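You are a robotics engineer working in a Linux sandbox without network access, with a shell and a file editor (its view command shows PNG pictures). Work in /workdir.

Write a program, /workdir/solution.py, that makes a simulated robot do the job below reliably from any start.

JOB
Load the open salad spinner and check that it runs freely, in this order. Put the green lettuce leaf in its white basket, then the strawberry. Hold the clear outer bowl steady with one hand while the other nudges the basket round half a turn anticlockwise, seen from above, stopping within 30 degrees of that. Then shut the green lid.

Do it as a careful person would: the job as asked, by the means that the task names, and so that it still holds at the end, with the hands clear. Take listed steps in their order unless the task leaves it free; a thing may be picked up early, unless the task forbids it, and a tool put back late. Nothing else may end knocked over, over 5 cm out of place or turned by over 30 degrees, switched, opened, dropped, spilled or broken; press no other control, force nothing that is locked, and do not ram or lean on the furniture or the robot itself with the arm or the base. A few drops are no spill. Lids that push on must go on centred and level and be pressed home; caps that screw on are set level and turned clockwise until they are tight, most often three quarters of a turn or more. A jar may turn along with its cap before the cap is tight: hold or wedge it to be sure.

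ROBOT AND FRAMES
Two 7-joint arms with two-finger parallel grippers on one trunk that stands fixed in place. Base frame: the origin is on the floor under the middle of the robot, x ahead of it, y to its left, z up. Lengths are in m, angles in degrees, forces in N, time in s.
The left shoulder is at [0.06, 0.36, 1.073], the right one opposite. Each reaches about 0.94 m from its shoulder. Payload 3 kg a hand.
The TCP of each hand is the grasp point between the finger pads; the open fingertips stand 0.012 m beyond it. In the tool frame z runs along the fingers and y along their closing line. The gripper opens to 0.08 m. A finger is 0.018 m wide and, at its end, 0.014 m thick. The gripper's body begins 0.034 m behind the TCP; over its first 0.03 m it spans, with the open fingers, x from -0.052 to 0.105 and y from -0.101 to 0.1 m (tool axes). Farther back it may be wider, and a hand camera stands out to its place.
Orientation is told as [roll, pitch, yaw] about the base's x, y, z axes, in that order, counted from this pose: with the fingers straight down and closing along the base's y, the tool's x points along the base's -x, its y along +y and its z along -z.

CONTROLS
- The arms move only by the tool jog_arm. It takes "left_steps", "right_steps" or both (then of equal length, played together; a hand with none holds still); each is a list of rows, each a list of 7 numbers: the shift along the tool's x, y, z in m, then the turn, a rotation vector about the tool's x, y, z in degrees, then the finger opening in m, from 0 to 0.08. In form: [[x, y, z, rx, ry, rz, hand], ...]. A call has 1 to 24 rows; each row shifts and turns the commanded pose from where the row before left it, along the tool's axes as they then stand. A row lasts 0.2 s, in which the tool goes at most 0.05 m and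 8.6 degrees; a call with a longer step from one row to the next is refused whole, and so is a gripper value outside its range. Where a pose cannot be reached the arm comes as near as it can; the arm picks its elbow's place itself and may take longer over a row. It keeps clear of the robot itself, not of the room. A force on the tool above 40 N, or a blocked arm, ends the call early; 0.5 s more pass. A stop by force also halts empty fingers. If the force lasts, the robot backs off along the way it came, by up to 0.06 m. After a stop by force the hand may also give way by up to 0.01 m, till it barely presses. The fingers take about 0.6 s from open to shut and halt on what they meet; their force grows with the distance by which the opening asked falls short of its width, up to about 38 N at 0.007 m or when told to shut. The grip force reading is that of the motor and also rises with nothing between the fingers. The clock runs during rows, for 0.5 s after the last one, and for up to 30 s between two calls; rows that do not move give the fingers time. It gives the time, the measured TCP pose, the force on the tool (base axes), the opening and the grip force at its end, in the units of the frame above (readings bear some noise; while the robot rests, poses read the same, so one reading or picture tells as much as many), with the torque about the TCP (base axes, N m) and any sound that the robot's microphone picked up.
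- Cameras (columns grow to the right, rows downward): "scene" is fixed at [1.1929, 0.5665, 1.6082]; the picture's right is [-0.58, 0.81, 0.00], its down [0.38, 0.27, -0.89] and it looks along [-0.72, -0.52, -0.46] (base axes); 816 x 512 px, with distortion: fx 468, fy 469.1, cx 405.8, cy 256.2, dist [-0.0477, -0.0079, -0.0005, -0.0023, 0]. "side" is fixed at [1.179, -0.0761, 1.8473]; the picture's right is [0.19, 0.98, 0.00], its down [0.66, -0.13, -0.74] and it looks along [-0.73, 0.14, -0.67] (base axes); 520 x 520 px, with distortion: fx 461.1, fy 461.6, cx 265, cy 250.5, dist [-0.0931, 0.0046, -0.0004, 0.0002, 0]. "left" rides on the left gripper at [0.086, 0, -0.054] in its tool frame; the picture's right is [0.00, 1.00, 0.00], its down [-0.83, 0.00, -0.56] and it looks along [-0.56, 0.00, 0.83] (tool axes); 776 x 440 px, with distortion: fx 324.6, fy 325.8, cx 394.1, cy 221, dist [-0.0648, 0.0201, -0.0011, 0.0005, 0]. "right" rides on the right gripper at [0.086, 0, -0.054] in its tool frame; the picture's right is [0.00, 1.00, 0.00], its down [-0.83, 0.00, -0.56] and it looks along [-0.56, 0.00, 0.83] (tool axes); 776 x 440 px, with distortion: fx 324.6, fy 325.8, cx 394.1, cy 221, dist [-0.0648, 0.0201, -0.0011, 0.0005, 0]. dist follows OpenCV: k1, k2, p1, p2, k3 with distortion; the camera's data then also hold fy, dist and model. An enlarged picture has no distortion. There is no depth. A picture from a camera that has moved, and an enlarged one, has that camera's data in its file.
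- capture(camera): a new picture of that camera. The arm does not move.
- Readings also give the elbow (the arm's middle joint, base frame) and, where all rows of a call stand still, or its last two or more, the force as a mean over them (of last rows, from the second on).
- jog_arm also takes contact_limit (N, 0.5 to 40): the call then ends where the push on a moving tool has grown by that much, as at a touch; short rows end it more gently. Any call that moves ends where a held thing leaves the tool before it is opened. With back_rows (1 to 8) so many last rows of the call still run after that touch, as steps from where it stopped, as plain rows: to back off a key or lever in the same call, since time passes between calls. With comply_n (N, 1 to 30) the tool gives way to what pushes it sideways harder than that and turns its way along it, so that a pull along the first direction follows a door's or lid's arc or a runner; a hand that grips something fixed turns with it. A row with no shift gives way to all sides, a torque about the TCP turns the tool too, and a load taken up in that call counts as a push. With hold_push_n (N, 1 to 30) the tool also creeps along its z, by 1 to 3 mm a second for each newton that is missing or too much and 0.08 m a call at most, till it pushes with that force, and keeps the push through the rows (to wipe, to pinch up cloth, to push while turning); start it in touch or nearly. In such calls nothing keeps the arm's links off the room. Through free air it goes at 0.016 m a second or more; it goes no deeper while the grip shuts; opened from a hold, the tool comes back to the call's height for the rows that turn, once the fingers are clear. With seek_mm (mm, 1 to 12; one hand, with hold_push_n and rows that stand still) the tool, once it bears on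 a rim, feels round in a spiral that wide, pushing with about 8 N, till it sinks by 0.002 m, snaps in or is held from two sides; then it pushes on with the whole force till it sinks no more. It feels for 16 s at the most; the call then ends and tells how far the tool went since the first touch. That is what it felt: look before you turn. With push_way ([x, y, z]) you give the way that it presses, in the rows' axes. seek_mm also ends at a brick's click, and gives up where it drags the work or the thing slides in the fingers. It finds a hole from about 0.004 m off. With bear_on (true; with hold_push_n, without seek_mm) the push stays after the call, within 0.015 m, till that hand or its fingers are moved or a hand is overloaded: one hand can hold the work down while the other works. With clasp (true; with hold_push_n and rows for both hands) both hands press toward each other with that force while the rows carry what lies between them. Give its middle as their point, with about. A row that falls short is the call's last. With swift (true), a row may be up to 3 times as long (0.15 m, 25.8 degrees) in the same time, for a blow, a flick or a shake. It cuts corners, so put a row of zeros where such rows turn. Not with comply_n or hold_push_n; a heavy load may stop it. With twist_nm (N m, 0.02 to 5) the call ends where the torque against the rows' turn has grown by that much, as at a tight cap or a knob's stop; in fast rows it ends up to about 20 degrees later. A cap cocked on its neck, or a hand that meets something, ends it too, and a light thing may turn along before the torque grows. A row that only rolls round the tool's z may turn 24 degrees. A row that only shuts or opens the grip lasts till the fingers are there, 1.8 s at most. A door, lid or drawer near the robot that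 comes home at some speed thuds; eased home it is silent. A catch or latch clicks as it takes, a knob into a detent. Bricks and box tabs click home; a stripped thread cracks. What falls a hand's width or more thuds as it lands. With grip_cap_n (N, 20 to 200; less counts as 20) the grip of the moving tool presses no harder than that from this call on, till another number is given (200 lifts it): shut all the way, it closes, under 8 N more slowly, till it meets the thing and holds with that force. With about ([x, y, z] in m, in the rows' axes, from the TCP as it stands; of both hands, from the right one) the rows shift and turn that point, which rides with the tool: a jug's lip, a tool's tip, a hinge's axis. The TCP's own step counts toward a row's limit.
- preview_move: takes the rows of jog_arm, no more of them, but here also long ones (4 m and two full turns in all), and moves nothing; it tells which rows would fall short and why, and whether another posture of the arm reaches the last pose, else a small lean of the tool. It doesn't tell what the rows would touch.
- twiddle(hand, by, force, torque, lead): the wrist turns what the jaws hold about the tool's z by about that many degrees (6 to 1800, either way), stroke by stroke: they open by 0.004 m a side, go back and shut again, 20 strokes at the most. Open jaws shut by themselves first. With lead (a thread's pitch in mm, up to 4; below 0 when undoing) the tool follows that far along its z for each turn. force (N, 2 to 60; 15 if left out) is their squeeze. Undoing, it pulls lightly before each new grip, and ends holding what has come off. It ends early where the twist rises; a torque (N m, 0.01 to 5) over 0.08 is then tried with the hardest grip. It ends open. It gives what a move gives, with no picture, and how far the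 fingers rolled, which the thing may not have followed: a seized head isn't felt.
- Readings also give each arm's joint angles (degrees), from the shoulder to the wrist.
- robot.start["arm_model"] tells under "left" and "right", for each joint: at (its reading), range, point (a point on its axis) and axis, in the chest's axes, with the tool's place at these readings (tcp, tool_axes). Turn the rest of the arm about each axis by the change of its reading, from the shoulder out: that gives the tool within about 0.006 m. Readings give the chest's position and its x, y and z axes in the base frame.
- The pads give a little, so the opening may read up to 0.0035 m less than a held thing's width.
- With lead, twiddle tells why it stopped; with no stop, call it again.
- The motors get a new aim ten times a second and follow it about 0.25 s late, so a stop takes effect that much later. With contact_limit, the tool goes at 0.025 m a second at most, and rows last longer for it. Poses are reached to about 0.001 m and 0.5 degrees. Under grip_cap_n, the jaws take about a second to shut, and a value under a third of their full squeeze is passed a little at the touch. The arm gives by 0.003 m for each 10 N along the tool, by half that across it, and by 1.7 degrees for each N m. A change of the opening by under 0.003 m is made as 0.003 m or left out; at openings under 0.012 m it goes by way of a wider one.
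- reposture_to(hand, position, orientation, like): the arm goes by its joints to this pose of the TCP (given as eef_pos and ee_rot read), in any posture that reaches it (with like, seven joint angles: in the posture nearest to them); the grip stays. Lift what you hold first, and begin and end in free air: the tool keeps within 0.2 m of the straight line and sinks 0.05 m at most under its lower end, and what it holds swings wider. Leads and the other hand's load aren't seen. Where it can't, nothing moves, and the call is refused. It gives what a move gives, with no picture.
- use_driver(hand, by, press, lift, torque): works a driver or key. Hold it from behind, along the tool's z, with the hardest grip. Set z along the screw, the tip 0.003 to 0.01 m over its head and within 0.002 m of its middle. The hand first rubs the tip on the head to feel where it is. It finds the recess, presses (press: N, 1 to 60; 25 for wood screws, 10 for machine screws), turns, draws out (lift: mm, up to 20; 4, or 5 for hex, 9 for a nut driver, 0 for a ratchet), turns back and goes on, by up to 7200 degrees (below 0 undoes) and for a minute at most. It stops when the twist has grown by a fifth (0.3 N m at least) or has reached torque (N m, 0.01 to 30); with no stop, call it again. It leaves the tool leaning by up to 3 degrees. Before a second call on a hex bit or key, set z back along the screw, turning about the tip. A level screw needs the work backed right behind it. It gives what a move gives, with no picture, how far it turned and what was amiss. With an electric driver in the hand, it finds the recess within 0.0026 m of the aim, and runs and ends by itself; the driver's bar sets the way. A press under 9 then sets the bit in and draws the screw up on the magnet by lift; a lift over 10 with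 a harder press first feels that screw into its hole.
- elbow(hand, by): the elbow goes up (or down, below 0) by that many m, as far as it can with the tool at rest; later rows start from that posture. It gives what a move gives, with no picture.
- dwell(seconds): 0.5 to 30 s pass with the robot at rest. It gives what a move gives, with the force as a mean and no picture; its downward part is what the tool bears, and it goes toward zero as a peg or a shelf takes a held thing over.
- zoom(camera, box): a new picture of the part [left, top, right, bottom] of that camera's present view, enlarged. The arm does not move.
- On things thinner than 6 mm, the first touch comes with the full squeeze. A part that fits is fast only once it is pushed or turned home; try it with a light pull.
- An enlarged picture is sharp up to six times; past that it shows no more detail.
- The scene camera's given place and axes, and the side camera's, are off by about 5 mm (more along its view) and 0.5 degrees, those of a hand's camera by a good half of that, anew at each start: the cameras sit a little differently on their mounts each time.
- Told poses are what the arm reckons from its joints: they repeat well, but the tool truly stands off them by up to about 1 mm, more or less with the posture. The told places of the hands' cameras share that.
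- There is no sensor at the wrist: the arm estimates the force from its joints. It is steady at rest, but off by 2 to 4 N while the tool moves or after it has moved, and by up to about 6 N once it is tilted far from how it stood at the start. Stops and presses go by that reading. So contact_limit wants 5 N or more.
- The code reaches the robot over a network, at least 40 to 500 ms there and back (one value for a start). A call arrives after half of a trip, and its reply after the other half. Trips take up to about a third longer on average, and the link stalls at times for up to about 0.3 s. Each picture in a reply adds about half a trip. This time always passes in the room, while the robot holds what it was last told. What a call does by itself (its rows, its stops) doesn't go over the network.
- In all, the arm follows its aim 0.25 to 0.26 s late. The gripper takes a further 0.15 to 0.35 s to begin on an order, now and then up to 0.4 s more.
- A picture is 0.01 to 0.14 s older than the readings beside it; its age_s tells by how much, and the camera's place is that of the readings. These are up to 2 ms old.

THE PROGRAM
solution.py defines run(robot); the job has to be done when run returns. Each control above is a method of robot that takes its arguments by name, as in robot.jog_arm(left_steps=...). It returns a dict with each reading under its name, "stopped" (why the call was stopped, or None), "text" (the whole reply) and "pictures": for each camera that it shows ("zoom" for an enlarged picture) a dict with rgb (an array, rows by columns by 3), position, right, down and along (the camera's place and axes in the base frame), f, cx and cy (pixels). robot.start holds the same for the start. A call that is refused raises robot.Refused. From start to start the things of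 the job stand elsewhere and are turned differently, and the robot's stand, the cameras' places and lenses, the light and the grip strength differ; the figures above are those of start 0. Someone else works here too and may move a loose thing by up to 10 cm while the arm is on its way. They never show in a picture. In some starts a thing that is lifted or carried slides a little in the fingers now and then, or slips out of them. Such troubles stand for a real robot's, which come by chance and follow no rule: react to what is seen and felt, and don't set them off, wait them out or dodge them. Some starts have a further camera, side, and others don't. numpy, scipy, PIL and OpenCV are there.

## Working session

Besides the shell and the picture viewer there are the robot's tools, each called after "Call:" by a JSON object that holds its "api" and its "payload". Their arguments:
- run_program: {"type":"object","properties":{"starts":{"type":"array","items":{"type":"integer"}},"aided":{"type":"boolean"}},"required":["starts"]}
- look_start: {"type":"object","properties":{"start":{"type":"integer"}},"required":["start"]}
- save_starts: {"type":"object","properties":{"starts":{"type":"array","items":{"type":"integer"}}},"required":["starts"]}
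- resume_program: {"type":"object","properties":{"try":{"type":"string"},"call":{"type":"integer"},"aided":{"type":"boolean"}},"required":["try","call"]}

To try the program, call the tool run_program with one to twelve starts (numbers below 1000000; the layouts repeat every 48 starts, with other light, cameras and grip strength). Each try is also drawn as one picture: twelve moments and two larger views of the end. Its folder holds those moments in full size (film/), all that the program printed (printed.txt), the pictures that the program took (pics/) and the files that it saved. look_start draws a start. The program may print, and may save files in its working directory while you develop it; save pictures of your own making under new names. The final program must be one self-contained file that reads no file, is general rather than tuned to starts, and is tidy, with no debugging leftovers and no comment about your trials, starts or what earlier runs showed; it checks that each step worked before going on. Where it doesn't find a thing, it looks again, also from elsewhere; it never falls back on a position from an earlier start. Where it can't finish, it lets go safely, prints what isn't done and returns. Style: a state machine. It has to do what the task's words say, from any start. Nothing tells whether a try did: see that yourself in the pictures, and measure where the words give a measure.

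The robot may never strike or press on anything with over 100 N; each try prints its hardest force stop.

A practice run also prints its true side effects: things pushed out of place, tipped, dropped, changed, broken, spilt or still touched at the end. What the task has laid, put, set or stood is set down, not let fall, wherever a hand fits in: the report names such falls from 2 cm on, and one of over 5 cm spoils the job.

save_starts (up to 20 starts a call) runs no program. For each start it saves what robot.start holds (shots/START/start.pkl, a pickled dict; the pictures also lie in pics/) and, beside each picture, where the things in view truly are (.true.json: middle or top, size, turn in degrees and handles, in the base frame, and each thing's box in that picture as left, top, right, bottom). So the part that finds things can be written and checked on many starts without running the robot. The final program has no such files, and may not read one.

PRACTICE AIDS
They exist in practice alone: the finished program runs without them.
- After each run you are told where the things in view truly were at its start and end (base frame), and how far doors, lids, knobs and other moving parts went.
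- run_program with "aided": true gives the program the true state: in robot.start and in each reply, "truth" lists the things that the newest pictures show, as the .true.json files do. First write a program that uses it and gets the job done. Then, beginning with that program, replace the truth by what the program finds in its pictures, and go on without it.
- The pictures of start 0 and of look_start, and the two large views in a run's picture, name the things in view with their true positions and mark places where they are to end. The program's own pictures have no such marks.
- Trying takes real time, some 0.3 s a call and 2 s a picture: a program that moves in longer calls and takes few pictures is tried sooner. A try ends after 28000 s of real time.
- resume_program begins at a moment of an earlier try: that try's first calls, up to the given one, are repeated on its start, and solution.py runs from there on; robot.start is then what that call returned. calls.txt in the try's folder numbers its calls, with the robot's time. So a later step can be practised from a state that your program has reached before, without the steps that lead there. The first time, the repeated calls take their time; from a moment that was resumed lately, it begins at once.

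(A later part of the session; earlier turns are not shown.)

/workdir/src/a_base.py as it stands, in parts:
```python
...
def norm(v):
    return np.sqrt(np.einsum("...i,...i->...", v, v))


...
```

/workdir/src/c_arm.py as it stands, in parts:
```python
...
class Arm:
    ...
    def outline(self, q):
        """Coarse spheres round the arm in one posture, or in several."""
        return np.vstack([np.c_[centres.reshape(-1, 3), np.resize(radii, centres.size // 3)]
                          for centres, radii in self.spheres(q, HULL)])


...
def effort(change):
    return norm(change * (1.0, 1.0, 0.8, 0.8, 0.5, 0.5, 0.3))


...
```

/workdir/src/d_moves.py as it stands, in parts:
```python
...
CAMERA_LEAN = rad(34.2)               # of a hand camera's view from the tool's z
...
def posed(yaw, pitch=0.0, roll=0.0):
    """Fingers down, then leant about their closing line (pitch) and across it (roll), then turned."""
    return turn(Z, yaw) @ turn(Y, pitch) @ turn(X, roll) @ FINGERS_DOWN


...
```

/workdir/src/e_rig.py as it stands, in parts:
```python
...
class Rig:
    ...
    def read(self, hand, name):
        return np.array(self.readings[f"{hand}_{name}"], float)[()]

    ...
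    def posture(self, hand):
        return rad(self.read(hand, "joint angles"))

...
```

```bash
cd /workdir && cat src/c_arm.py src/d_moves.py
```

```text
# ---------------------------------------------------------------- the arms and what is round them

def beads(*strings):
    """Spheres (x, y, z, radius) set along lines, each given as (from, to, radius, count)."""
    return np.vstack([np.c_[np.linspace(a, b, count), np.full(count, r)] for a, b, r, count in strings])


def mirrored(spheres, signs):
    return np.r_[spheres, spheres * (*signs, 1)]


# The links behind joints 3 to 6, from the shoulder, with the arm straight up.
LINKS = {2: beads(((0, 0, 0.14), (0, 0, 0.22), 0.065, 2), ((0.05, 0.04, 0.28), (0.083, 0.055, 0.316), 0.062, 2)),
         3: beads(((0.083, -0.055, 0.316), (0.03, -0.025, 0.38), 0.062, 2), ((0, 0, 0.42), (0, 0, 0.48), 0.062, 2)),
         4: beads(((0, 0.025, 0.53), (0, 0.07, 0.57), 0.045, 2), ((0, 0.085, 0.61), (0, 0.09, 0.65), 0.036, 2),
                  ((0, 0.075, 0.70), (0, 0.03, 0.70), 0.056, 2)),
         5: beads(((0, -0.005, 0.70), (-0.045, 0, 0.70), 0.052, 2), ((-0.088, 0, 0.665), (-0.088, 0, 0.715), 0.052, 2))}
# The gripper without its fingers, in the tool frame.
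PALM = np.r_[
    beads(((0, -0.084, -0.052), (0, 0.084, -0.052), 0.018, 13), ((0, -0.068, -0.09), (0, 0.068, -0.09), 0.03, 5),
          ((-0.036, 0, -0.061), (-0.036, 0, -0.072), 0.018, 2), ((0.045, 0, -0.098), (0.07, 0, -0.086), 0.016, 2),
          ((0.092, 0, -0.068), (0.092, 0, -0.068), 0.022, 1), ((0, 0, -0.125), (0, 0, -0.155), 0.048, 2)),
    mirrored(beads(((0, 0.084, -0.068), (0, 0.084, -0.10), 0.0185, 3),
                   ((-0.011, 0.094, -0.042), (0.011, 0.094, -0.042), 0.006, 2),
                   ((-0.048, 0.012, -0.05), (-0.048, 0.012, -0.05), 0.005, 1)), (1, -1, 1))]
BULGE = beads(((-0.012, 0.06, -0.135), (0.012, 0.06, -0.135), 0.028, 2))      # on the left wrist; mirrored on the right
# The whole hand, coarsely.
HULL = beads(((0, -0.072, -0.072), (0, 0.072, -0.072), 0.044, 4), ((0.092, 0, -0.068), (0.092, 0, -0.068), 0.024, 1),
             ((0, 0, -0.135), (0, 0, -0.135), 0.06, 1), ((0, -0.015, -0.012), (0, 0.015, -0.012), 0.025, 2))
FINGER = beads(((0, 0.007, 0.003), (0, 0.008, -0.009), 0.009, 2), ((0, 0.013, -0.024), (0, 0.013, -0.024), 0.013, 1))
ROOMY_RANGES = rad([[-120, 120], [-85, 92], [-150, 150], [34, 165], [-155, 155], [-25, 170], [-200, 110]])


class Arm:
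    """One arm's kinematics, for many postures at once."""

    def __init__(self, hand, start):
        model = start["arm_model"][hand]
        chest, axes = np.array(start["chest position"]), np.array(start["chest axes"])
        self.hand, self.side = hand, 1 if hand == "left" else -1
        self.points, self.axes = chest + np.array(model["point"]) @ axes, unit(np.array(model["axis"]) @ axes)
        rots, shifts = self.frames(-rad(model["at"]))
        self.tcp = rots[6] @ (chest + np.array(model["tcp"]) @ axes) + shifts[6]
        self.tool = rots[6] @ (np.array(model["tool_axes"]) @ axes).T
        self.points, self.axes = apply(rots, self.points) + shifts, apply(rots, self.axes)
        self.shoulder = self.points[0]
        self.links = {joint: spheres + (*self.shoulder, 0) for joint, spheres in LINKS.items()}
        self.palm = np.r_[PALM, BULGE * (1, self.side, 1, 1)]
        self.radii = np.concatenate([spheres[:, 3] for spheres in LINKS.values()])
        self.senses = np.sign(self.axes.sum(1))
        self.low, self.high = np.clip(ROOMY_RANGES.T, *rad(model["range"]).T)

    def frames(self, q):
        """The rotations and shifts that take each link from the straight arm to these postures."""
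        rots, shifts = [np.eye(3)], [np.zeros(3)]
        for joint in range(7):
            rots.append(rots[-1] @ turn(self.axes[joint], q[..., joint]))
            shifts.append(shifts[-1] + (rots[-2] - rots[-1]) @ self.points[joint])
        return np.stack(rots[1:], -3), np.stack(shifts[1:], -2)

    def pose(self, q, frames=None):
        rots, shifts = frames or self.frames(q)
        return rots[..., 6, :, :] @ self.tcp + shifts[..., 6, :], rots[..., 6, :, :] @ self.tool

    def reach(self, q, position, rot, steps, free=False):
        """Move postures to poses by the least joint motion.  Gives them, and by how much they miss."""
        for step in range(steps + 1):
            rots, shifts = self.frames(q)
            tcp, tool = self.pose(q, (rots, shifts))
            swing = np.cross(tool, rot, axis=-2).sum(-1) / 2
            angle = np.arctan2(norm(swing), ((tool * rot).sum((-1, -2)) - 1) / 2)
            error = np.concatenate([position - tcp, 0.2 * angle[..., None] * unit(swing)], -1)
            if step == steps:
                return q, norm(error)
            axes = apply(rots, self.axes)
            effect = np.concatenate([np.cross(axes, tcp[..., None, :] - apply(rots, self.points) - shifts), 0.2 * axes], -1)
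            damping = (1e-5 + 0.05 * norm(error) ** 2)[..., None, None] * np.eye(6)
            change = (effect @ np.linalg.solve(effect.swapaxes(-1, -2) @ effect + damping, error[..., None]))[..., 0]
            q = q + change if free else np.clip(q + change, self.low, self.high)

    def follow(self, q, positions, rots):
        """The postures that jogging through these poses leads to, and the worst miss or overrun of a range."""
        postures, fault = [], 0
        for i in range(positions.shape[-2]):
            q, miss = self.reach(q, positions[..., i, :], rots[..., i, :, :], 2, free=True)
            postures.append(q)
            fault = np.maximum(fault, miss + 0.1 * np.maximum(self.low - q, q - self.high).max(-1).clip(0))
        return np.stack(postures, -2), fault

    def guesses(self, rng, positions):
        """Postures with the elbow up that point roughly at these places."""
        q = rng.normal(rad([0, 35, 0, 80, 0, 80, -45]), rad([30, 20, 45, 20, 60, 40, 90]), (len(positions), 7))
        way = positions - self.shoulder
        q[:, 0] += self.senses[0] * np.arctan2(way[:, 1], way[:, 0]) - 0.5 * q[:, 2]
        return np.clip(q, self.low, self.high)

    def spheres(self, q, *on_tool):
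        """Centres and radii of the spheres round the links, and of each further set that rides on the tool."""
        rots, shifts = self.frames(q)
        tcp, tool = self.pose(q, (rots, shifts))
        links = np.concatenate([s[:, :3] @ rots[..., j, :, :].swapaxes(-1, -2) + shifts[..., j, None, :]
                                for j, s in self.links.items()], -2)
        return [(links, self.radii)] + [(s[:, :3] @ tool.swapaxes(-1, -2) + tcp[..., None, :], s[:, 3]) for s in on_tool]

    def outline(self, q):
        """Coarse spheres round the arm in one posture, or in several."""
        return np.vstack([np.c_[centres.reshape(-1, 3), np.resize(radii, centres.size // 3)]
                          for centres, radii in self.spheres(q, HULL)])


def to_spheres(points, spheres):
    if not len(spheres):
        return np.ones(points.shape[:-1])
    return (cdist(spheres[:, :3], points.reshape(-1, 3)) - spheres[:, 3:]).min(0).reshape(points.shape[:-1])


class World:
    """What one arm has to keep clear of.

    Beyond the job's things the counter bears others that are not modelled, so straying there counts as a risk.
    """
    TRUNK = np.r_[beads(((-0.05, 0, 0.8), (-0.05, 0, 1.45), 0.05, 9), ((-0.04, -0.06, 1.49), (-0.04, 0.06, 1.49), 0.06, 3)),
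                  mirrored(beads(((0.06, 0.36, 0.85), (0.06, 0.36, 0.95), 0.09, 2)), (1, -1, 1))]
    CLUTTER_Z = COUNTER_Z + 0.26
    WAYS = heading(np.linspace(0, 2 * np.pi, 24, endpoint=False))

    def __init__(self, arm, other_arm, spinner, lying=(), free_spots=()):
        self.arm, self.spinner = arm, spinner
        self.robot = np.r_[other_arm, self.TRUNK]
        self.lying = np.array(lying)
        free = np.array([[*arm.shoulder, 0.5], [*arm.shoulder * (1, -1, 1), 0.5], [*spinner.centre, LID_R + 0.06],
                         *([*spot, 0.06] for spot in free_spots)])
        self.bounds = (self.WAYS @ free[:, :3].T + free[:, 3]).max(1, keepdims=True)

    def judge(self, q, opening=0.08, load=0.0, touches="", lid=None):
        """For each posture: the least room beyond the needed margins, and a cost for narrow or risky places."""
        fingers = mirrored(FINGER + (0, opening / 2, 0, 0), (1, -1, 1))
        fingers = np.r_[fingers, [[0, 0, 0.004, load]]] if load else fingers
        links, hull, palm, fingers = self.arm.spheres(q, HULL, self.arm.palm, fingers)
        lid = None if lid is None else lid[..., None]
        things = {"counter": lambda p: np.minimum(p[..., 2] - COUNTER_Z, to_spheres(p, self.lying) - 0.004),
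                  "bowl": self.spinner.to_bowl, "lid": lambda p: self.spinner.to_lid(p, lid) - 0.005}

        def room(part, *distances):
            return np.minimum.reduce([(distance(part[0]) - part[1]).min(-1) for distance in distances])

        close = np.minimum(room(palm, *things.values()), room(fingers, *(things[k] for k in things if k != touches))) - 0.003
        wide = np.minimum.reduce([room(links, *things.values()) - 0.010,
                                  room(hull, lambda p: norm(p - self.arm.shoulder) - 0.16),
                                  *(room(part, lambda p: to_spheres(p, self.robot)) - 0.02 for part in (links, hull))])
        stray = 0
        for centres, radii in (links, hull):
            beyond = (self.WAYS @ centres.reshape(-1, 3).T - self.bounds).max(0).reshape(centres.shape[:-1]) + radii
            depth = np.maximum(np.minimum(beyond, self.CLUTTER_Z - centres[..., 2] + radii), beyond - 0.17)
            stray = np.maximum(stray, depth.max(-1))
        unease = 0.6 * np.exp(-close.clip(0) / 0.005) + 1.5 * np.exp(-wide.clip(0) / 0.015) + (stray / 0.03) ** 2
        return np.minimum(close, wide), unease


# ---------------------------------------------------------------- planning

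@dataclass(frozen=True)
class Move:
    """A family of tool paths.  path(*numbers) gives positions, rotations and a cost of its own."""
    path: object
    bounds: list
    opening: float
    load: float = 0.0                 # the radius of what the fingers hold
    touches: str = ""                 # what the fingers may touch
    lid: object = None                # gives the lid's angles along the path, where the move changes them


@dataclass(frozen=True)
class Plan:
    hand: str
    numbers: np.ndarray
    positions: np.ndarray
    rots: np.ndarray
    postures: np.ndarray
    cost: float
    fault: float                      # by how much it misses a pose or cuts into a margin

    @property
    def sound(self):
        return self.fault < 0.0006

    @property
    def rank(self):
        return self.cost if self.sound else 1000 + self.fault


def effort(change):
    return norm(change * (1.0, 1.0, 0.8, 0.8, 0.5, 0.5, 0.3))


def assess(world, move, numbers, seeds, present, steps):
    """Plans for these members of a move's family, each begun in the posture that its seed leads to."""
    positions, rots, cost = move.path(*numbers.T)
    first, _ = world.arm.reach(seeds, positions[:, 0], rots[:, 0], steps)
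    postures, fault = world.arm.follow(first, positions, rots)
    slack, unease = np.full(len(numbers), -0.1), np.zeros(len(numbers))
    near = np.flatnonzero(fault <= max(0.03, np.quantile(fault, 0.1)))
    lid = move.lid and move.lid(*numbers[near].T)
    room, narrow = world.judge(postures[near], move.opening, move.load, move.touches, lid)
    slack[near], unease[near] = room.min(1), narrow.max(1) + 0.6 * np.exp(-room[:, 0].clip(0) / 0.015)
    cost = cost + unease + 0.25 * effort(first - present) + 0.3 * effort(np.diff(postures, axis=1)).sum(1)
    return [Plan(world.arm.hand, *plan) for plan in zip(numbers, positions, rots, postures, cost, fault + (-slack).clip(0))]


def sample(world, move, present, rng):
    """Plans from all over a move's family, the most promising first."""
    low, high = np.array(move.bounds).T
    numbers = rng.uniform(low, high, (2000, len(low)))
    plans = assess(world, move, numbers, world.arm.guesses(rng, move.path(*numbers.T)[0][:, 0]), present, 14)
    return sorted(plans, key=lambda plan: plan.cost + 150 * plan.fault)


def refine(world, move, leaders, present, rng, spread=0.12):
    """The best plan that an evolution strategy finds from these; the weaker lines die out on the way."""
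    low, high = np.array(move.bounds).T
    scale = np.r_[np.minimum(high - low, 2.0), 3.0]      # the last number swivels the elbow
    tribes = [(0.0, plan.numbers, plan.postures[0], spread ** 2 * np.eye(len(scale))) for plan in leaders]
    fittest = []
    for generation in range(32):
        if generation in (6, 12, 20):
            tribes = sorted(tribes, key=lambda tribe: tribe[0])[:(len(tribes) + 1) // 2]
            if generation > 6 and min(plan.rank for plan in fittest) < 1.2:
                break
        size = min(256 // len(tribes), 48)
        _, means, postures, spreads = (np.array(part) for part in zip(*tribes))
        steps = rng.normal(size=(len(tribes), size, len(scale))) @ np.linalg.cholesky(spreads).swapaxes(1, 2)
        numbers = (means[:, None] + steps[..., :-1] * scale[:-1]).clip(low, high).reshape(-1, len(low))
        seeds = (postures[:, None] + steps[..., -1:] * scale[-1] * np.eye(7)[2]).reshape(-1, 7)
        plans = assess(world, move, numbers, seeds, present, 5)
        fittest.append(min(plans, key=lambda plan: plan.rank))
        fitness = np.reshape([plan.cost + 200 * 1.1 ** generation * plan.fault for plan in plans], (-1, size))
        for i, elite in enumerate(np.argsort(fitness)[:, :size // 4]):
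            chosen = [plans[i * size + k] for k in elite]
            tribes[i] = (fitness[i, elite].mean(), np.mean([plan.numbers for plan in chosen], 0), chosen[0].postures[0],
                         0.65 * spreads[i] + 0.38 * steps[i, elite].T @ steps[i, elite] / len(elite))
    return min(fittest, key=lambda plan: plan.rank)


def search(world, move, present, rng):
    """The best plan for a move, from leaders in unlike postures.  A hard move gets a second go."""
    found = []
    while not found or (len(found) < 2 and found[0].rank > 4 and found[0].fault < 0.03):
        leaders = []
        for plan in sample(world, move, present, rng)[:300]:
            if len(leaders) < 16 and all(effort(plan.postures[0] - other.postures[0]) > 0.45 for other in leaders):
                leaders.append(plan)
        found.append(refine(world, move, leaders, present, rng))
    return min(found, key=lambda plan: plan.rank)


def route(world, start, goal, rng, opening, load=0.0):
    """Postures from start to goal, joined by straight joint moves that keep clear.  None if none is found."""
    arm = world.arm
    ends = np.array([start, goal])
    least = min(0.006, world.judge(ends, opening, load)[0].min() - 0.002)
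    places = arm.pose(ends)[0] + 1e-6 * np.eye(2, 3)

    def risk(q):
        room, unease = world.judge(q, opening, load)
        tcp, tool = arm.pose(q)
        cost = unease + 6 * np.exp(-room.clip(0) / 0.015) + 2 * (1 + tool[..., 2, 2])
        if load:                      # carry it low, and over the counter between the two ends
            cost = cost + (to_segment(tcp, *places) / 0.1) ** 2
        return np.where(room >= least, cost, np.inf)

    def cheapest(nodes, joins):
        """The cheapest chain from the first node to the last along these joins, with its price."""
        i, j = np.nonzero(np.triu(joins | joins.T, 1))
        lengths, prices = effort(nodes[j] - nodes[i]), np.zeros(joins.shape)
        for part in np.array_split(np.arange(len(i)), len(i) // 300 + 1):
            counts = (lengths[part] / 0.035).astype(int) + 2
            q = np.vstack([np.linspace(nodes[i[k]], nodes[j[k]], count) for k, count in zip(part, counts)])
            risks = np.add.reduceat(risk(q), np.cumsum(counts) - counts) / counts
            prices[i[part], j[part]] = np.where(np.isfinite(risks), 0.25 + lengths[part] * (1 + risks), 0)
        reached, before = dijkstra(prices, directed=False, indices=len(nodes) - 1, return_predecessors=True)
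        chain = [0]
        while before[chain[-1]] >= 0:
            chain.append(before[chain[-1]])
        return nodes[chain], reached[0]

    def shortened(chain):
        """The chain, improved by trying postures near it."""
        for spread in (0.15, 0.08):
            nodes = np.repeat(chain, [1] + [9] * (len(chain) - 2) + [1], 0)
            loose = np.r_[False, (np.diff(nodes, axis=0) == 0).all(1)]
            nodes[loose] = (nodes[loose] + spread * rng.normal(size=nodes[loose].shape)).clip(arm.low, arm.high)
            stage = np.cumsum(~loose)
            chain, _ = cheapest(nodes, np.isin(stage[:, None] - stage, (1, 2)) | np.outer(~loose, ~loose))
        return chain

    chain, price = cheapest(ends, np.ones((2, 2), bool))
    if price < 0.4 + 2 * effort(goal - start):
        return chain
    for count, spread in ((150, 0.05), (500, 0.13), (800, 0.16), (1200, 0.22)):
        share = rng.uniform(-0.2, 1.2, (count, 1)).clip(0, 1)
        nodes = start + share * (goal - start) + spread * rng.random((count, 1)) * rng.normal(0, (2, 2, 3, 2, 3, 3, 7), (count, 7))
        aside = spread * np.c_[rng.normal(0, 0.8, (count, 2)), rng.uniform(-0.3, 3, count)]
        nodes = nodes.clip(arm.low, arm.high)
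        nodes = arm.reach(nodes, places[0] + share * (places[1] - places[0]) + aside, arm.pose(nodes)[1], 6)[0]
        nodes = np.r_[[start], nodes[np.isfinite(risk(nodes))], [goal]]
        order = np.argsort(np.argsort(effort(nodes[:, None] - nodes)))
        chain, price = cheapest(nodes, order <= np.r_[100, np.full(len(nodes) - 2, 7), 100][:, None])
        if np.isfinite(price):
            return shortened(chain)
    return None


# ---------------------------------------------------------------- the moves

CAMERA_PLACE = np.array([0.086, 0, -0.0545])
CAMERA_LEAN = rad(34.2)               # of a hand camera's view from the tool's z
ALL_ROUND = (-3.6, 3.6)
STROKE = rad(30)
TAB_GRIP = 0.275                      # from the hinge to where the fingers take the tab


def posed(yaw, pitch=0.0, roll=0.0):
    """Fingers down, then leant about their closing line (pitch) and across it (roll), then turned."""
    return turn(Z, yaw) @ turn(Y, pitch) @ turn(X, roll) @ FINGERS_DOWN


def approach(position, rot, way, distances):
    """A straight path that keeps its rotation and comes from these distances along way."""
    positions = position[:, None] + np.array(distances)[:, None] * np.broadcast_to(way, position.shape)[:, None]
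    return positions, np.repeat(rot[:, None], len(distances), 1)


def lowest_corner(rot, width):
    """How far fingertips that span this width reach below the TCP."""
    return np.abs(rot[..., 2, :]) @ (FINGER_HALF, width / 2, FINGERTIP)


def looking(target, spinner, distances, slant):
    """Aim the hand's camera at a target, with a clear line of sight."""
    def path(bearing, tilt, yaw, distance):
        rot = turn(Z, bearing) @ turn(Y, tilt) @ posed(yaw - bearing, -CAMERA_LEAN)
        back = apply(turn(Z, bearing) @ turn(Y, tilt), Z)
        sight = target + distance[:, None, None] * np.linspace(0.2, 1, 14)[:, None] * back[:, None]
        blocked = (0.04 - spinner.to_lid(sight).min(1)).clip(0)
        position = sight[:, -1] - rot @ CAMERA_PLACE
        return position[:, None], rot[:, None], 1.5 * (tilt / slant) ** 2 + 150 * blocked + 3 * (1 + rot[:, 2, 2])
    return Move(path, [ALL_ROUND, (0, slant), ALL_ROUND, distances], 0.08)


def grasping(food, seen, pitches=(-rad(70), rad(70)), load=0.0):
    """Come down on food that lies on the counter, with the fingers to either side of its length."""
    opening = food.width + 0.028

    def path(yaw, pitch, roll, shift, *detour):
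        rot = posed(seen.axis + yaw, pitch, roll)
        position = seen.position + shift[:, None] * heading(seen.axis) - 0.005 * rot[..., 2]
        position[:, 2] = np.maximum(position[:, 2], COUNTER_Z + 0.002 + lowest_corner(rot, opening + 0.028))
        leg = apply(rot, np.stack(detour, -1) - 0.075 * Z)
        leg[:, 2] = leg[:, 2].clip(0)
        hover = -0.035 * rot[..., 2]
        hover[:, 2] = hover[:, 2].clip(food.height + 0.008)
        positions = (position[:, None] + np.array([1, 0.66, 0.33, 0, 0, 0])[:, None] * leg[:, None]
                     + np.array([1, 1, 1, 1, 0.5, 0])[:, None] * hover[:, None])
        askew = (food is LEAF) * wrap(2 * yaw) / 2
        cost = ((pitch / rad(45)) ** 2 + (roll / rad(12)) ** 2 + (shift / 0.01) ** 2 + (askew / rad(14)) ** 2
                + (norm(np.stack(detour, -1)) / 0.06) ** 2)
        return positions, np.repeat(rot[:, None], 6, 1), cost
    roll, shift = (0.0, 0.014) if food is LEAF else (rad(12), 0.0)
    bounds = [ALL_ROUND, pitches, (-roll, roll), (-shift, shift), (-0.05, 0.06), (-0.07, 0.07), (0, 0.05)]
    return Move(path, bounds, opening, load, "counter")


def placing(food, spinner, grip_pitch, taken=()):
    """Reach as deep into the basket as the hand fits, near its middle and beside what lies there."""
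    def path(yaw, pitch, roll, along, across, height):
        rot = posed(yaw, pitch, roll)
        position = spinner.centre + apply(turn(Z, yaw), np.stack([along, across + 0.096 * roll, height], -1))
        drop = (position + 0.006 * rot[..., 2]) * (1, 1, 0)
        off = norm(drop - spinner.centre)
        cost = 90 * (height - 0.955).clip(0) + 200 * (off - (0.04 if food is LEAF else 0.028)).clip(0)
        if food is LEAF:
            cost = cost + 40 * (0.028 - off).clip(0) + ((pitch - grip_pitch) / rad(45)) ** 4
        for a, b in taken:
            cost = cost + 40 * (0.04 - to_segment(drop, a, b)).clip(0)
        lift = np.linspace(1, 0, 7)[:, None] ** 1.5 * (RIM_Z + 0.035 + food.length / 2 - height)[:, None, None] * Z
        return position[:, None] + lift, np.repeat(rot[:, None], 7, 1), cost
    bounds = [ALL_ROUND, (-rad(40), rad(40)), (-rad(30), rad(30)), (-0.045, 0.045), (-0.02, 0.02), (0.95, 1.02)]
    return Move(path, bounds, food.width + 0.012, load=food.length / 2)


def holding(spinner):
    """Pinch the bowl's wall at its rim, leaning outward so that the inner finger stays off the basket."""
    def path(bearing, flip, pitch, lean):
        rot = turn(Z, bearing) @ turn(Y, lean) @ posed(np.where(flip > 0, np.pi / 2, -np.pi / 2), pitch)
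        position = spinner.centre + (RIM_R + 0.0008) * heading(bearing)
        position[:, 2] = RIM_Z - 0.0075 + lowest_corner(rot, 0.0)
        cost = (pitch / rad(20)) ** 2 + ((lean - rad(16)) / rad(8)) ** 2
        return *approach(position, rot, -rot[..., 2], (0.07, 0.045, 0.02, 0)), cost
    return Move(path, [ALL_ROUND, (-1, 1), (-rad(35), rad(35)), (rad(12), rad(22))], 0.016, touches="bowl")


def nudging(spinner):
    """Rest the shut fingertips on the basket's ring and take it along, anticlockwise."""
    def path(bearing, yaw, lean, sway):
        bearings = bearing[:, None] + STROKE * np.array([-0.5, -0.5, -0.5, -0.17, 0.17, 0.5, 0.5])
        local = turn(Y, lean) @ turn(X, sway) @ posed(yaw)
        tip = FINGERTIP * local[..., 2]
        width = np.abs(local[:, 0, :2]) @ (FINGER_HALF, 0.014)
        offset = (RING_R - (width - 0.006).clip(0) / 2)[:, None] * X - tip
        offset[:, 2] = RING_Z + lowest_corner(local, 0.028)
        positions = spinner.centre + apply(turn(Z, bearings), offset[:, None])
        positions[..., 2] += (0.06, 0.015, 0, 0, 0, 0, 0.015)
        return positions, turn(Z, bearings) @ local[:, None], (lean / rad(12)) ** 2 + (sway / rad(25)) ** 2
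    return Move(path, [ALL_ROUND, ALL_ROUND, (-rad(20), rad(20)), (-rad(40), rad(40))], 0.0, touches="bowl")


def shutting(spinner, ends):
    """Take the lid's tab by its side edges and lead it down; the pads swivel on it as the hand's angle changes."""
    share = np.r_[0, 0, np.linspace(0, 1, 10), 1]
    backed = np.r_[0.06, 0.03, np.zeros(10), 0.05][:, None]

    def lid(end, *_):
        return spinner.lid + share * (end - spinner.lid)[:, None]

    def path(end, flip, first, middle, last, roll):
        hinge, radial, lateral, top = spinner.frame(lid(end))
        swivel = first[:, None] + share * (last - first)[:, None] + 4 * share * (1 - share) * middle[:, None]
        back = np.cos(swivel)[..., None] * top + np.sin(swivel)[..., None] * radial
        closing = np.where(flip > 0, 1, -1)[:, None, None] * lateral + 0 * back
        rots = np.stack([np.cross(back, closing), closing, -back], -1) @ turn(X, roll)[:, None]
        cost = (10 * (end - ends[0]) + 1.0 * (end > ends[0] + 0.01) + 0.3 * np.abs(np.diff(swivel)).sum(1)
                + 50 * (np.abs(swivel - rad(90)).max(1) - rad(125)).clip(0) + (roll / rad(8)) ** 2)
        return hinge + TAB_GRIP * radial - backed * rots[..., 2], rots, cost
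    bounds = [ends, (-1, 1), (-rad(35), rad(215)), (-rad(45), rad(45)), (-rad(35), rad(215)), (-rad(12), rad(12))]
    return Move(path, bounds, TAB_WIDTH + 0.02, touches="lid", lid=lid)


def resting(arm, outward=55):
    """A high posture, turned by so many degrees to the arm's own side."""
    return rad([arm.senses[0] * arm.side * outward, -25, 0, 82, 0, 122, 0])
```

```bash
cd /workdir && cat src/e_rig.py src/f_job.py src/z_dev.py build.py
```

```text
# ---------------------------------------------------------------- the robot

class Rig:
    """The robot, with its newest readings and what its hands were last told."""

    def __init__(self, robot):
        self.robot, self.readings = robot, robot.start
        pictures = robot.start["pictures"]
        self.arms = {hand: Arm(hand, robot.start) for hand in HANDS}
        self.told = {hand: self.pose(hand) for hand in HANDS}
        self.opening = {hand: min(self.read(hand, "finger_gap"), 0.08) for hand in HANDS}
        self.mounts = {hand: mount_error(pictures[hand], *self.pose(hand)) for hand in HANDS}
        self.fixed_cameras = [camera for camera in pictures if camera not in HANDS]
        self.first_views = [self.view_of(camera, picture) for camera, picture in pictures.items()]

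    def read(self, hand, name):
        return np.array(self.readings[f"{hand}_{name}"], float)[()]

    def pose(self, hand):
        rot = Rotation.from_euler("xyz", self.read(hand, "ee_rot"), degrees=True).as_matrix()
        return self.read(hand, "eef_pos"), rot @ FINGERS_DOWN

    def posture(self, hand):
        return rad(self.read(hand, "joint angles"))

    def view_of(self, camera, picture):
        if camera in HANDS:
            return View(picture, self.pose(camera)[1] @ self.mounts[camera])
        return View(picture, fixed=True)

    def view(self, camera):
        reply = self.robot.capture(camera=camera)
        dev_truth(reply)  # dev
        return self.view_of(camera, reply["pictures"][camera])

    def fixed_views(self):
        return [self.view(camera) for camera in self.fixed_cameras]

    def call(self, hand, goal, control, /, **arguments):
        """Run a control that takes a hand to a pose.  Gives why it did not get there, or None."""
        self.readings = getattr(self.robot, control)(**arguments)
        position, rot = self.pose(hand)
        off = norm(position - goal[0]) + 0.1 * Rotation.from_matrix(rot.T @ goal[1]).magnitude()
        why = self.readings["stopped"] or (f"the {hand} hand fell short" if off > 0.012 else None)
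        self.told[hand] = (position, rot) if why else goal
        dev_call(self, hand, control, goal, arguments)  # dev
        return why

    def jog(self, hand, positions, rots, step=0.025, **options):
        """Take a hand along straight lines through these poses.  Gives why it stopped, or None."""
        here, facing = self.told[hand]
        rows = []
        for position, rot in zip(positions, rots):
            swing = Rotation.from_matrix(facing.T @ rot).as_rotvec()
            count = int(max(norm(position - here) / step, norm(swing) / rad(5))) + 1
            shift, part = (position - here) / count, Rotation.from_rotvec(swing / count).as_matrix()
            for _ in range(count):
                row = [*shift @ facing, *np.degrees(swing / count), self.opening[hand]]
                here, facing = here + shift, facing @ part
                rows.append(([float(value) for value in row], (here, facing)))
        for first in range(0, len(rows), 24):
            steps, poses = zip(*rows[first:first + 24])
            why = self.call(hand, poses[-1], "jog_arm", **{f"{hand}_steps": list(steps)}, **options)
            if why:
                return why
        return None

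    def move(self, hand, positions, rots, **options):
        """As jog, where nothing should stop the hand."""
        why = self.jog(hand, positions, rots, **options)
        if why:
            raise Trouble(why)

    def grip(self, hand, opening):
        """Set the fingers' opening.  Gives the grip force."""
        self.opening[hand] = float(np.clip(opening, 0, 0.08))
        rows = [[0.0] * 6 + [self.opening[hand]]] * 4
        self.call(hand, self.told[hand], "jog_arm", **{f"{hand}_steps": rows})
        return self.read(hand, "grasp_force")

    def swing(self, hand, q):
        """Take an arm to a nearby posture by a straight joint move."""
        position, rot = self.arms[hand].pose(q)
        orientation = Rotation.from_matrix(rot @ FINGERS_DOWN).as_euler("xyz", degrees=True)
        why = self.call(hand, (position, rot), "reposture_to", hand=hand, position=position.tolist(),
                        orientation=orientation.tolist(), like=np.degrees(q).tolist())
        dev_print("      posture off", np.degrees(self.posture(hand) - q).round(1))  # dev
        if why or effort(self.posture(hand) - q) > 0.2:
            raise Trouble(why or f"the {hand} arm took another posture")


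# ---------------------------------------------------------------- the job

OTHER = {"left": "right", "right": "left"}
TOUCH = 7.0                           # N: what stops a guarded move


class Job:
    """A state machine: each state does one step, checks it, and gives the next state."""

    def __init__(self, robot):
        self.rig = Rig(robot)
        self.rng = np.random.default_rng(0)
        self.views = self.rig.first_views
        self.spinner = None
        self.lying = {}               # where each food was last seen on the counter
        self.clear_spots = []         # places on the counter that are known to be free of other things
        self.loaded = []
        self.contents = self.contents_at_first = None
        self.turned = 0.0
        self.lid_shut = False
        self.held = dict.fromkeys(HANDS)
        self.way_out = dict.fromkeys(HANDS)
        self.hand = self.grip_pitch = self.plans = None
        self.troubles = 0

    def run(self):
        state = self.survey
        while state:
            dev_print("STATE", state.__name__, self.rig.readings["time_s"])  # dev
            try:
                state = state()
            except (Trouble, self.rig.robot.Refused) as trouble:
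                print(f"{state.__name__}: {trouble}")
                self.troubles += 1
                state = self.recover if self.troubles <= 12 else self.give_up if state != self.give_up else None
        undone = [f"putting the {food.name} in the basket" for food in (LEAF, BERRY) if food not in self.loaded]
        undone += ["turning the basket"] * self.needs_turn + ["shutting the lid"] * (not self.lid_shut)
        print("Not done: " + ", ".join(undone) + "." if undone else "The job is done.")

    @property
    def food(self):
        """The food whose turn it is."""
        return next((food for food in (LEAF, BERRY) if food not in self.loaded), None)

    @property
    def needs_turn(self):
        return bool(abs(self.turned - np.pi) > rad(15))

    # ------------------------------------------------------------ moving

    def world(self, hand, other_postures=None, without=None):
        other = self.rig.arms[OTHER[hand]]
        outline = other.outline(self.rig.posture(other.hand) if other_postures is None else other_postures)
        lying = [[*seen.position + k * (food.length - food.width) / 2 * heading(seen.axis) + (food.height - food.width) / 2 * Z,
                  food.width / 2] for food, seen in self.lying.items() if food is not without for k in (-1, 0, 1)]
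        return World(self.rig.arms[hand], outline, self.spinner, lying, self.clear_spots)

    def plan(self, hand, move, beside=None, present=None, without=None):
        """The best plan for a move, with the other arm at rest or in the postures beside."""
        world = self.world(hand, resting(self.rig.arms[OTHER[hand]]) if beside is None else beside, without)
        plan = search(world, move, self.rig.posture(hand) if present is None else present, self.rng)
        dev_plan(plan, move)  # dev
        return plan

    def adapt(self, plan, move, without=None):
        """A plan like this one that suits the move as it now is."""
        world, present = self.world(plan.hand, without=without), self.rig.posture(plan.hand)
        same = assess(world, move, plan.numbers[None], present[None], present, 8)[0]
        if same.fault > plan.fault + 0.001:
            same = min(same, refine(world, move, [same], present, self.rng, 0.03), key=lambda plan: plan.rank)
        dev_plan(same, move)  # dev
        return same

    def travel(self, hand, goal):
        """Take an arm through free air to a posture."""
        start, food = self.rig.posture(hand), self.held[hand]
        if effort(goal - start) < 0.02:
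            return
        chain = route(self.world(hand), start, goal, self.rng, self.rig.opening[hand], food.length / 2 if food else 0.0)
        if chain is None:
            raise Trouble(f"no clear way for the {hand} arm")
        for a, b in zip(chain, chain[1:]):
            for q in np.linspace(a, b, int(effort(b - a) / 0.8) + 2)[1:]:
                self.rig.swing(hand, q)
                self.check_hold(hand)

    def park(self, hand):
        self.travel(hand, resting(self.rig.arms[hand]))

    def begin(self, plan, make_move, look, without=None):
        """Go to a plan's start and look from there, till what is seen no longer changes it much.  Gives the plan."""
        for _ in range(4):
            if plan.fault > 0.004:
                raise Trouble(f"the {plan.hand} hand has no room for it")
            self.travel(plan.hand, plan.postures[0])
            look()
            plan = self.adapt(plan, make_move(), without)
            if plan.fault <= 0.004 and effort(plan.postures[0] - self.rig.posture(plan.hand)) < 0.1:
                return plan
        raise Trouble("things keep moving")

    def enter(self, plan, last=None, **options):
        """Go along a plan, noting the way back.  Gives why the hand stopped, or None."""
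        positions, rots = plan.positions[:last], plan.rots[:last]
        why = self.rig.jog(plan.hand, positions, rots, **options)
        passed = max(np.argmin(norm(positions - self.rig.told[plan.hand][0])), 1)
        self.way_out[plan.hand] = positions[passed - 1::-1], rots[passed - 1::-1]
        return why

    def withdraw(self, hand):
        """Back a hand out along the way it came."""
        way, self.way_out[hand] = self.way_out[hand], None
        if way:
            self.rig.move(hand, *way, step=0.015)

    def squeeze(self, hand, food):
        """Close on soft food in small steps, to a grip that is well short of denting it."""
        opening = food.width + 0.015
        while self.rig.grip(hand, opening) < 0.7:
            opening -= 0.0032
            if opening < 0.5 * food.width:
                raise Trouble(f"the {food.name} is not between the fingers")
        force = self.rig.read(hand, "grasp_force")
        if force < 2.5:
            opening -= (3.8 - force) * 0.0006
            self.rig.grip(hand, opening + 0.0052)
            self.rig.grip(hand, opening)
        self.held[hand] = food

    def check_hold(self, hand):
        """Make sure that a hand still has its food; tighten a grip that has slackened."""
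        food = self.held[hand]
        if food and self.rig.read(hand, "grasp_force") < 1.2 and self.rig.grip(hand, self.rig.opening[hand] - 0.003) < 1.2:
            self.held[hand] = None
            raise Trouble(f"the {food.name} has slipped out")

    # ------------------------------------------------------------ looking

    def look_at(self, target, distances, slant, hands=HANDS):
        """A picture of a place, from whichever hand can get one."""
        for hand in sorted(hands, key=lambda hand: norm(self.rig.pose(hand)[0] - target)):
            plan = self.plan(hand, looking(target, self.spinner, distances, slant))
            if plan.rank < 8:
                self.park(OTHER[hand])
                self.travel(hand, plan.postures[0])
                return self.rig.view(hand)
        return None

    def check_ring(self, hand):
        """Set the spinner's place right from a close picture."""
        centre = centre_on_ring(self.rig.view(hand), self.spinner)
        dev_print("    ring", centre, self.spinner.centre)  # dev
        if centre is None or norm(centre - self.spinner.centre) > 0.014:
            raise Trouble("the spinner is not where it was")
        self.spinner = replace(self.spinner, centre=centre)

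    def check_food(self, hand):
        """Set the food's place right from a close picture."""
        before = self.lying[self.food]
        seen = [s for s in sightings(self.rig.view(hand), self.food, self.spinner) if norm(s.position - before.position) < 0.15]
        dev_print("    food", seen)  # dev
        if not seen:
            raise Trouble(f"the {self.food.name} is not where it was")
        seen = max(seen, key=lambda s: s.weight)
        self.note(self.food, replace(seen, axis=before.axis + wrap(2 * (seen.axis - before.axis)) / 2))

    def note(self, food, seen):
        self.lying[food] = seen
        self.clear_spots.append(seen.position)

    # ------------------------------------------------------------ states

    def survey(self):
        """Find the spinner, and the food as far as it shows."""
        for hand, outward in ((None, 0), ("left", 0), ("right", 0), ("left", -30), ("right", -30), ("left", 35), ("right", 35)):
            if hand:
                self.rig.swing(OTHER[hand], resting(self.rig.arms[OTHER[hand]]))
                self.rig.swing(hand, resting(self.rig.arms[hand], outward))
                self.views.append(self.rig.view(hand))
            spinner, score = find_spinner(self.views)
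            dev_print("    spinner", spinner, score)  # dev
            if score > 1.0:
                break
        else:
            raise Trouble("the open spinner is nowhere to be seen")
        self.spinner, self.lying = spinner, {}
        for food in (LEAF, BERRY):
            seen = food not in self.loaded and food not in self.held.values() and find_food(self.views, food, spinner)
            dev_print("    ", food.name, seen)  # dev
            if seen and seen.eyes > 1:
                self.note(food, seen)
        return self.choose

    def choose(self):
        if any(self.held.values()):
            return self.place
        if self.food:
            return self.pick if self.food in self.lying else self.seek
        if self.needs_turn:
            return self.hold if self.contents else self.inspect
        return self.retire if self.lid_shut else self.shut

    def seek(self):
        """Look for the food from above, all round the spinner and in it."""
        food, centre = self.food, self.spinner.centre + COUNTER_Z * Z
        views = self.rig.fixed_views()
        hint = find_food(self.views + views, food, self.spinner)
        ahead = np.arctan2(centre[1], centre[0])
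        sides = sorted((centre + far * heading(ahead + side) for side in (-np.pi / 2, np.pi / 2) for far in (0.25, 0.45)),
                       key=lambda spot: self.spinner.to_lid(spot))
        for target in ([hint.position] * 2 if hint else []) + sides + [centre - 0.2 * heading(ahead), centre + 0.2 * heading(ahead)]:
            view = self.look_at(target, (0.4, 0.55), rad(35))
            views += [view] if view else []
            seen = find_food(views, food, self.spinner)
            if seen and (seen.eyes > 1 or any(s.weight > 0.6 for s in view and sightings(view, food, self.spinner) or ())):
                self.note(food, seen)
                return self.pick
        self.inspect()
        if food not in self.loaded:
            raise Trouble(f"the {food.name} is nowhere to be seen")
        return self.choose

    def placing_move(self, pitch):
        taken = [self.contents.length_of(food) for food in self.loaded] if self.contents else []
        return placing(self.food, self.spinner, pitch, taken)

    def pick(self):
        """Take the food with the hand that can best take it and put it in."""
        food, options = self.food, []
        for hand in sorted(HANDS, key=lambda hand: norm(self.rig.arms[hand].shoulder - self.lying[food].position)):
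            grasp = self.plan(hand, grasping(food, self.lying[food]), without=food)
            if grasp.fault < 0.02:
                place = self.plan(hand, self.placing_move(grasp.numbers[1]), present=grasp.postures[0], without=food)
                options.append((grasp, place))
                if grasp.rank + place.rank < 6:
                    break
        if not options:
            raise Trouble(f"the {food.name} is out of reach")
        grasp, place = min(options, key=lambda pair: 2 * pair[0].rank + pair[1].rank)
        hand = self.hand = grasp.hand
        self.park(OTHER[hand])
        self.rig.grip(hand, grasping(food, self.lying[food]).opening)
        grasp = self.begin(grasp, lambda: grasping(food, self.lying[food]), lambda: self.check_food(hand), food)
        why = self.enter(grasp, contact_limit=TOUCH)
        if why and norm(self.rig.told[hand][0] - grasp.positions[-1]) > 0.004:
            raise Trouble(why)
        dev_view(self.rig, hand)  # dev
        self.squeeze(hand, food)
        del self.lying[food]
        self.grip_pitch, self.plans = grasp.numbers[1], place
        self.withdraw(hand)
        self.check_hold(hand)
        return self.place

    def place(self):
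        """Lower the food into the basket and let go of it there."""
        hand, food = self.hand, self.food
        plan, self.plans = self.plans or self.plan(hand, self.placing_move(self.grip_pitch)), None
        plan = self.begin(plan, lambda: self.placing_move(self.grip_pitch), lambda: self.check_ring(hand))
        why = self.enter(plan, contact_limit=TOUCH)
        self.check_hold(hand)
        if why and norm(self.rig.told[hand][0] - plan.positions[-1]) > 0.015:
            raise Trouble(why)
        dev_view(self.rig, hand)  # dev
        self.rig.grip(hand, self.rig.read(hand, "finger_gap") + 0.012)
        self.held[hand] = None
        self.withdraw(hand)
        return self.inspect

    def inspect(self):
        """Look into the basket: what lies in it, and how far it has gone round."""
        view = self.look_at(self.spinner.centre + FLOOR_Z * Z, (0.28, 0.42), rad(22))
        centre = view and centre_on_ring(view, self.spinner)
        if centre is None:
            raise Trouble("the basket does not show")
        self.spinner = replace(self.spinner, centre=centre)
        self.contents = Contents(view, self.spinner)
        self.loaded = [food for food in (LEAF, BERRY) if self.contents.holds(food)]
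        if not self.food:
            self.contents_at_first = self.contents_at_first or self.contents
            self.turned = self.contents.turned_since(self.contents_at_first, self.turned)
        dev_print("    contents", centre, [m.sum() for m in self.contents.maps.values()], np.degrees(self.turned))  # dev
        return self.choose

    def plan_both(self, holder):
        """Plans for one hand to hold the bowl and the other to nudge the basket, clear of each other."""
        hands, moves, samples = (holder, OTHER[holder]), (holding(self.spinner), nudging(self.spinner)), []
        for hand, move in zip(hands, moves):
            world = self.world(hand, resting(self.rig.arms[OTHER[hand]]))
            samples.append(sample(world, move, self.rig.posture(hand), self.rng)[:250])
        nudgers = np.array([self.rig.arms[hands[1]].outline(plan.postures[[2, 5]]) for plan in samples[1]])
        costs = np.array([plan.cost + 150 * plan.fault for plan in samples[1]])

        def together(hold):
            room = (to_spheres(nudgers[..., :3], self.rig.arms[holder].outline(hold.postures[-1])) - nudgers[..., 3]).min(1)
            return hold.cost + 150 * hold.fault + (costs + 80 * (0.05 - room).clip(0)).min()

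        nudge = self.plan(hands[1], moves[1], min(samples[0], key=together).postures[-1])
        return self.plan(holder, moves[0], nudge.postures[[0, 2, 5]]), nudge

    def hold(self):
        """Pinch the rim of the outer bowl."""
        hold, nudge = min(map(self.plan_both, HANDS), key=lambda pair: pair[0].rank + pair[1].rank)
        hand, self.hand, self.plans = hold.hand, hold.hand, nudge
        self.park(nudge.hand)
        self.rig.grip(hand, holding(self.spinner).opening)
        hold = self.begin(hold, lambda: holding(self.spinner), lambda: self.check_ring(hand))
        why = self.enter(hold, contact_limit=TOUCH)
        if why and norm(self.rig.told[hand][0] - hold.positions[-1]) > 0.002:
            raise Trouble(why)
        self.rig.grip(hand, 0.0)
        dev_view(self.rig, hand)  # dev
        self.check_pinch()
        return self.nudge

    def check_pinch(self):
        if not 0.001 < self.rig.read(self.hand, "finger_gap") < 0.011:
            raise Trouble("the bowl is not held")

    def nudge(self):
        """Take the basket round in short strokes, then let go of the bowl."""
        plan, self.plans = self.plans, None
        hand, missing = plan.hand, np.pi - self.turned
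        self.rig.grip(hand, 0.0)
        plan = self.begin(plan, lambda: nudging(self.spinner), lambda: self.check_ring(hand))
        self.contents = None
        self.rig.move(hand, plan.positions[:2], plan.rots[:2])
        self.way_out[hand] = plan.positions[1::-1], plan.rots[1::-1]
        if not self.rig.jog(hand, plan.positions[2:3] - 0.005 * Z, plan.rots[2:3], step=0.002, contact_limit=5):
            raise Trouble("the basket's ring was not felt")
        depth = self.rig.told[hand][0][2] - 0.001 - plan.positions[2, 2]
        count = int(np.ceil(abs(missing) / STROKE - 0.05))
        swings = turn(Z, STROKE / 2 + missing / count * np.linspace(-0.5, 0.5, 11))
        rots = swings @ plan.rots[2]
        arc = self.spinner.centre + swings @ (plan.positions[2] - self.spinner.centre) + depth * Z
        self.rig.move(hand, [self.rig.told[hand][0] + 0.012 * Z], plan.rots[2:3])
        for _ in range(count):
            self.check_pinch()
            self.rig.move(hand, [*arc[[5, 0]] + 0.012 * Z, arc[0] + 0.003 * Z, arc[0], arc[0]], rots[[5, 0, 0, 0, 0]])
            self.rig.move(hand, arc, rots)
            self.turned += missing / count
            self.rig.move(hand, [arc[-1] + 0.003 * Z, arc[-1] + 0.012 * Z], rots[[-1, -1]])
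            dev_view(self.rig, hand)  # dev
        self.check_pinch()
        self.withdraw(hand)
        self.rig.grip(self.hand, holding(self.spinner).opening)
        self.withdraw(self.hand)
        return self.inspect

    def shut(self):
        """Lead the lid down by its tab."""
        ends = (0.0, rad(40))
        plan = min((self.plan(hand, shutting(self.spinner, ends)) for hand in HANDS), key=lambda plan: plan.rank)
        hand = plan.hand
        self.park(OTHER[hand])
        self.rig.grip(hand, shutting(self.spinner, ends).opening)

        def look():
            spinner, score = fit_spinner([self.rig.view(hand)], self.spinner, 0.008, rad(2))
            dev_print("    lid fit", spinner, score, self.spinner)  # dev

        plan = self.begin(plan, lambda: shutting(self.spinner, ends), look)
        why = self.enter(plan, 3, contact_limit=TOUCH)
        if why:
            raise Trouble(why)
        self.rig.grip(hand, TAB_WIDTH + 0.004)
        if self.rig.grip(hand, TAB_WIDTH - 0.002) < 2:
            raise Trouble("the lid's tab is not between the fingers")
        dev_view(self.rig, hand)  # dev
        for i in range(3, 12, 3):  # dev
            self.rig.move(hand, plan.positions[i:i + 3], plan.rots[i:i + 3], step=0.012)  # dev
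            dev_view(self.rig, hand)  # dev
        self.rig.grip(hand, TAB_WIDTH + 0.02)
        self.spinner = replace(self.spinner, lid=0.0)
        self.rig.move(hand, plan.positions[-1:], plan.rots[-1:])
        self.way_out[hand] = None
        return self.check_lid

    def check_lid(self):
        view = self.look_at(self.spinner.centre + HINGE_Z * Z, (0.3, 0.45), rad(45))
        angle = lid_angle(self.rig.fixed_views() + [view] * bool(view), self.spinner)
        dev_print("    lid angle", np.degrees(angle))  # dev
        self.lid_shut = angle < rad(4)
        self.spinner = replace(self.spinner, lid=angle)
        return self.choose

    def retire(self):
        for hand in HANDS:
            self.park(hand)

    def recover(self):
        """Get the hands out of whatever they were doing, and take stock again."""
        self.plans = None
        for hand in HANDS:
            if self.way_out[hand] and not self.held[hand]:
                self.rig.grip(hand, self.rig.read(hand, "finger_gap") + 0.012)
            self.withdraw(hand)
        self.views = self.rig.fixed_views() + [self.rig.view(hand) for hand in HANDS]
        return self.survey

    def give_up(self):
        return self.retire()


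def run(robot):
    Job(robot).run()


import time as _time
np.set_printoptions(precision=4, suppress=True, linewidth=220)
def dev_print(*a): print(*a)
def dev_truth(reply):
    th = {t['name']: t for t in reply.get('truth', []) if 'top' not in t}
    if th: print('        truth', {k.replace('salad spinner', 'sp').split()[-1]: (t['now'] if 'now' in t else (t['centre'], t['yaw'], t['tilt'])) for k, t in th.items()})
def dev_view(rig, hand):
    rig.view(hand)
def dev_call(rig, hand, control, goal, arguments):
    r = rig.readings; p, R = rig.pose(hand)
    extra = [l for l in r['text'].split('\n') if 'heard' in l or 'reach' in l or 'left the' in l]
    print('      %6.1f %s %s at %s off %s F %s gap %.4f/%.4f %.1f N' % (r['time_s'], hand, control[:6], p, ((p - goal[0]) * 1000).round(1), rig.read(hand, 'wrist_force'),
          r[hand + '_finger_gap'], rig.opening[hand], r[hand + '_grasp_force']), r['stopped'] or '', *extra)
def dev_plan(plan, move):
    print('    plan', move.path.__qualname__.split('.')[0], plan.hand, 'cost %.2f fault %.4f' % (plan.cost, plan.fault), plan.numbers.round(3), np.degrees(plan.postures[0]).round())
import sys,glob,re
dev='final' not in sys.argv
fs=sorted(glob.glob('/workdir/src/*.py'))
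s=''.join(open(f).read() for f in fs if dev or not f.endswith('z_dev.py'))
if not dev: s=''.join(l for l in s.splitlines(True) if not l.rstrip().endswith('# dev'))
open('/workdir/solution.py','w').write(s); compile(s,'s','exec'); print(len(s.splitlines()),'lines')
```

View /workdir/runs/008_start23/pics/050_right.png

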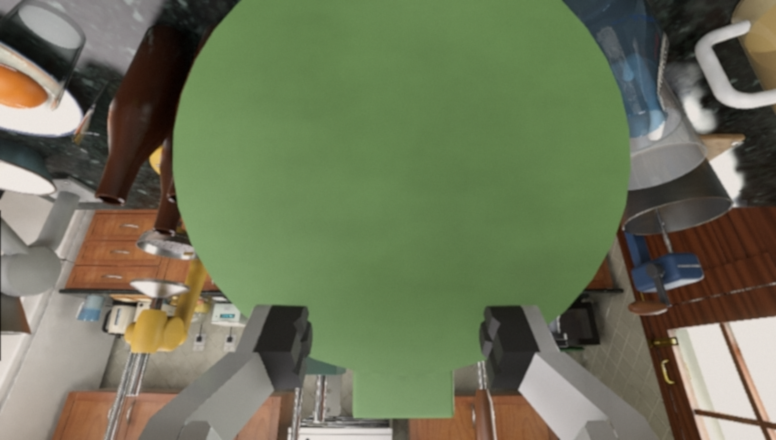

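```bash
cd /workdir && python - <<'E'
import re
p='src/d_moves.py'; s=open(p).read()
s=s.replace("posed(yaw - bearing, -CAMERA_LEAN)","posed(yaw - bearing, CAMERA_LEAN)")
open(p,'w').write(s)
p='src/e_rig.py'; s=open(p).read()
s=s.replace("""        if why or effort(self.posture(hand) - q) > 0.2:
""","""        arm = self.arms[hand]
        if why or norm(arm.outline(self.posture(hand)) - arm.outline(q)).max() > 0.05:
""")
open(p,'w').write(s)
E
python build.py
```

```text
1360 lines
```

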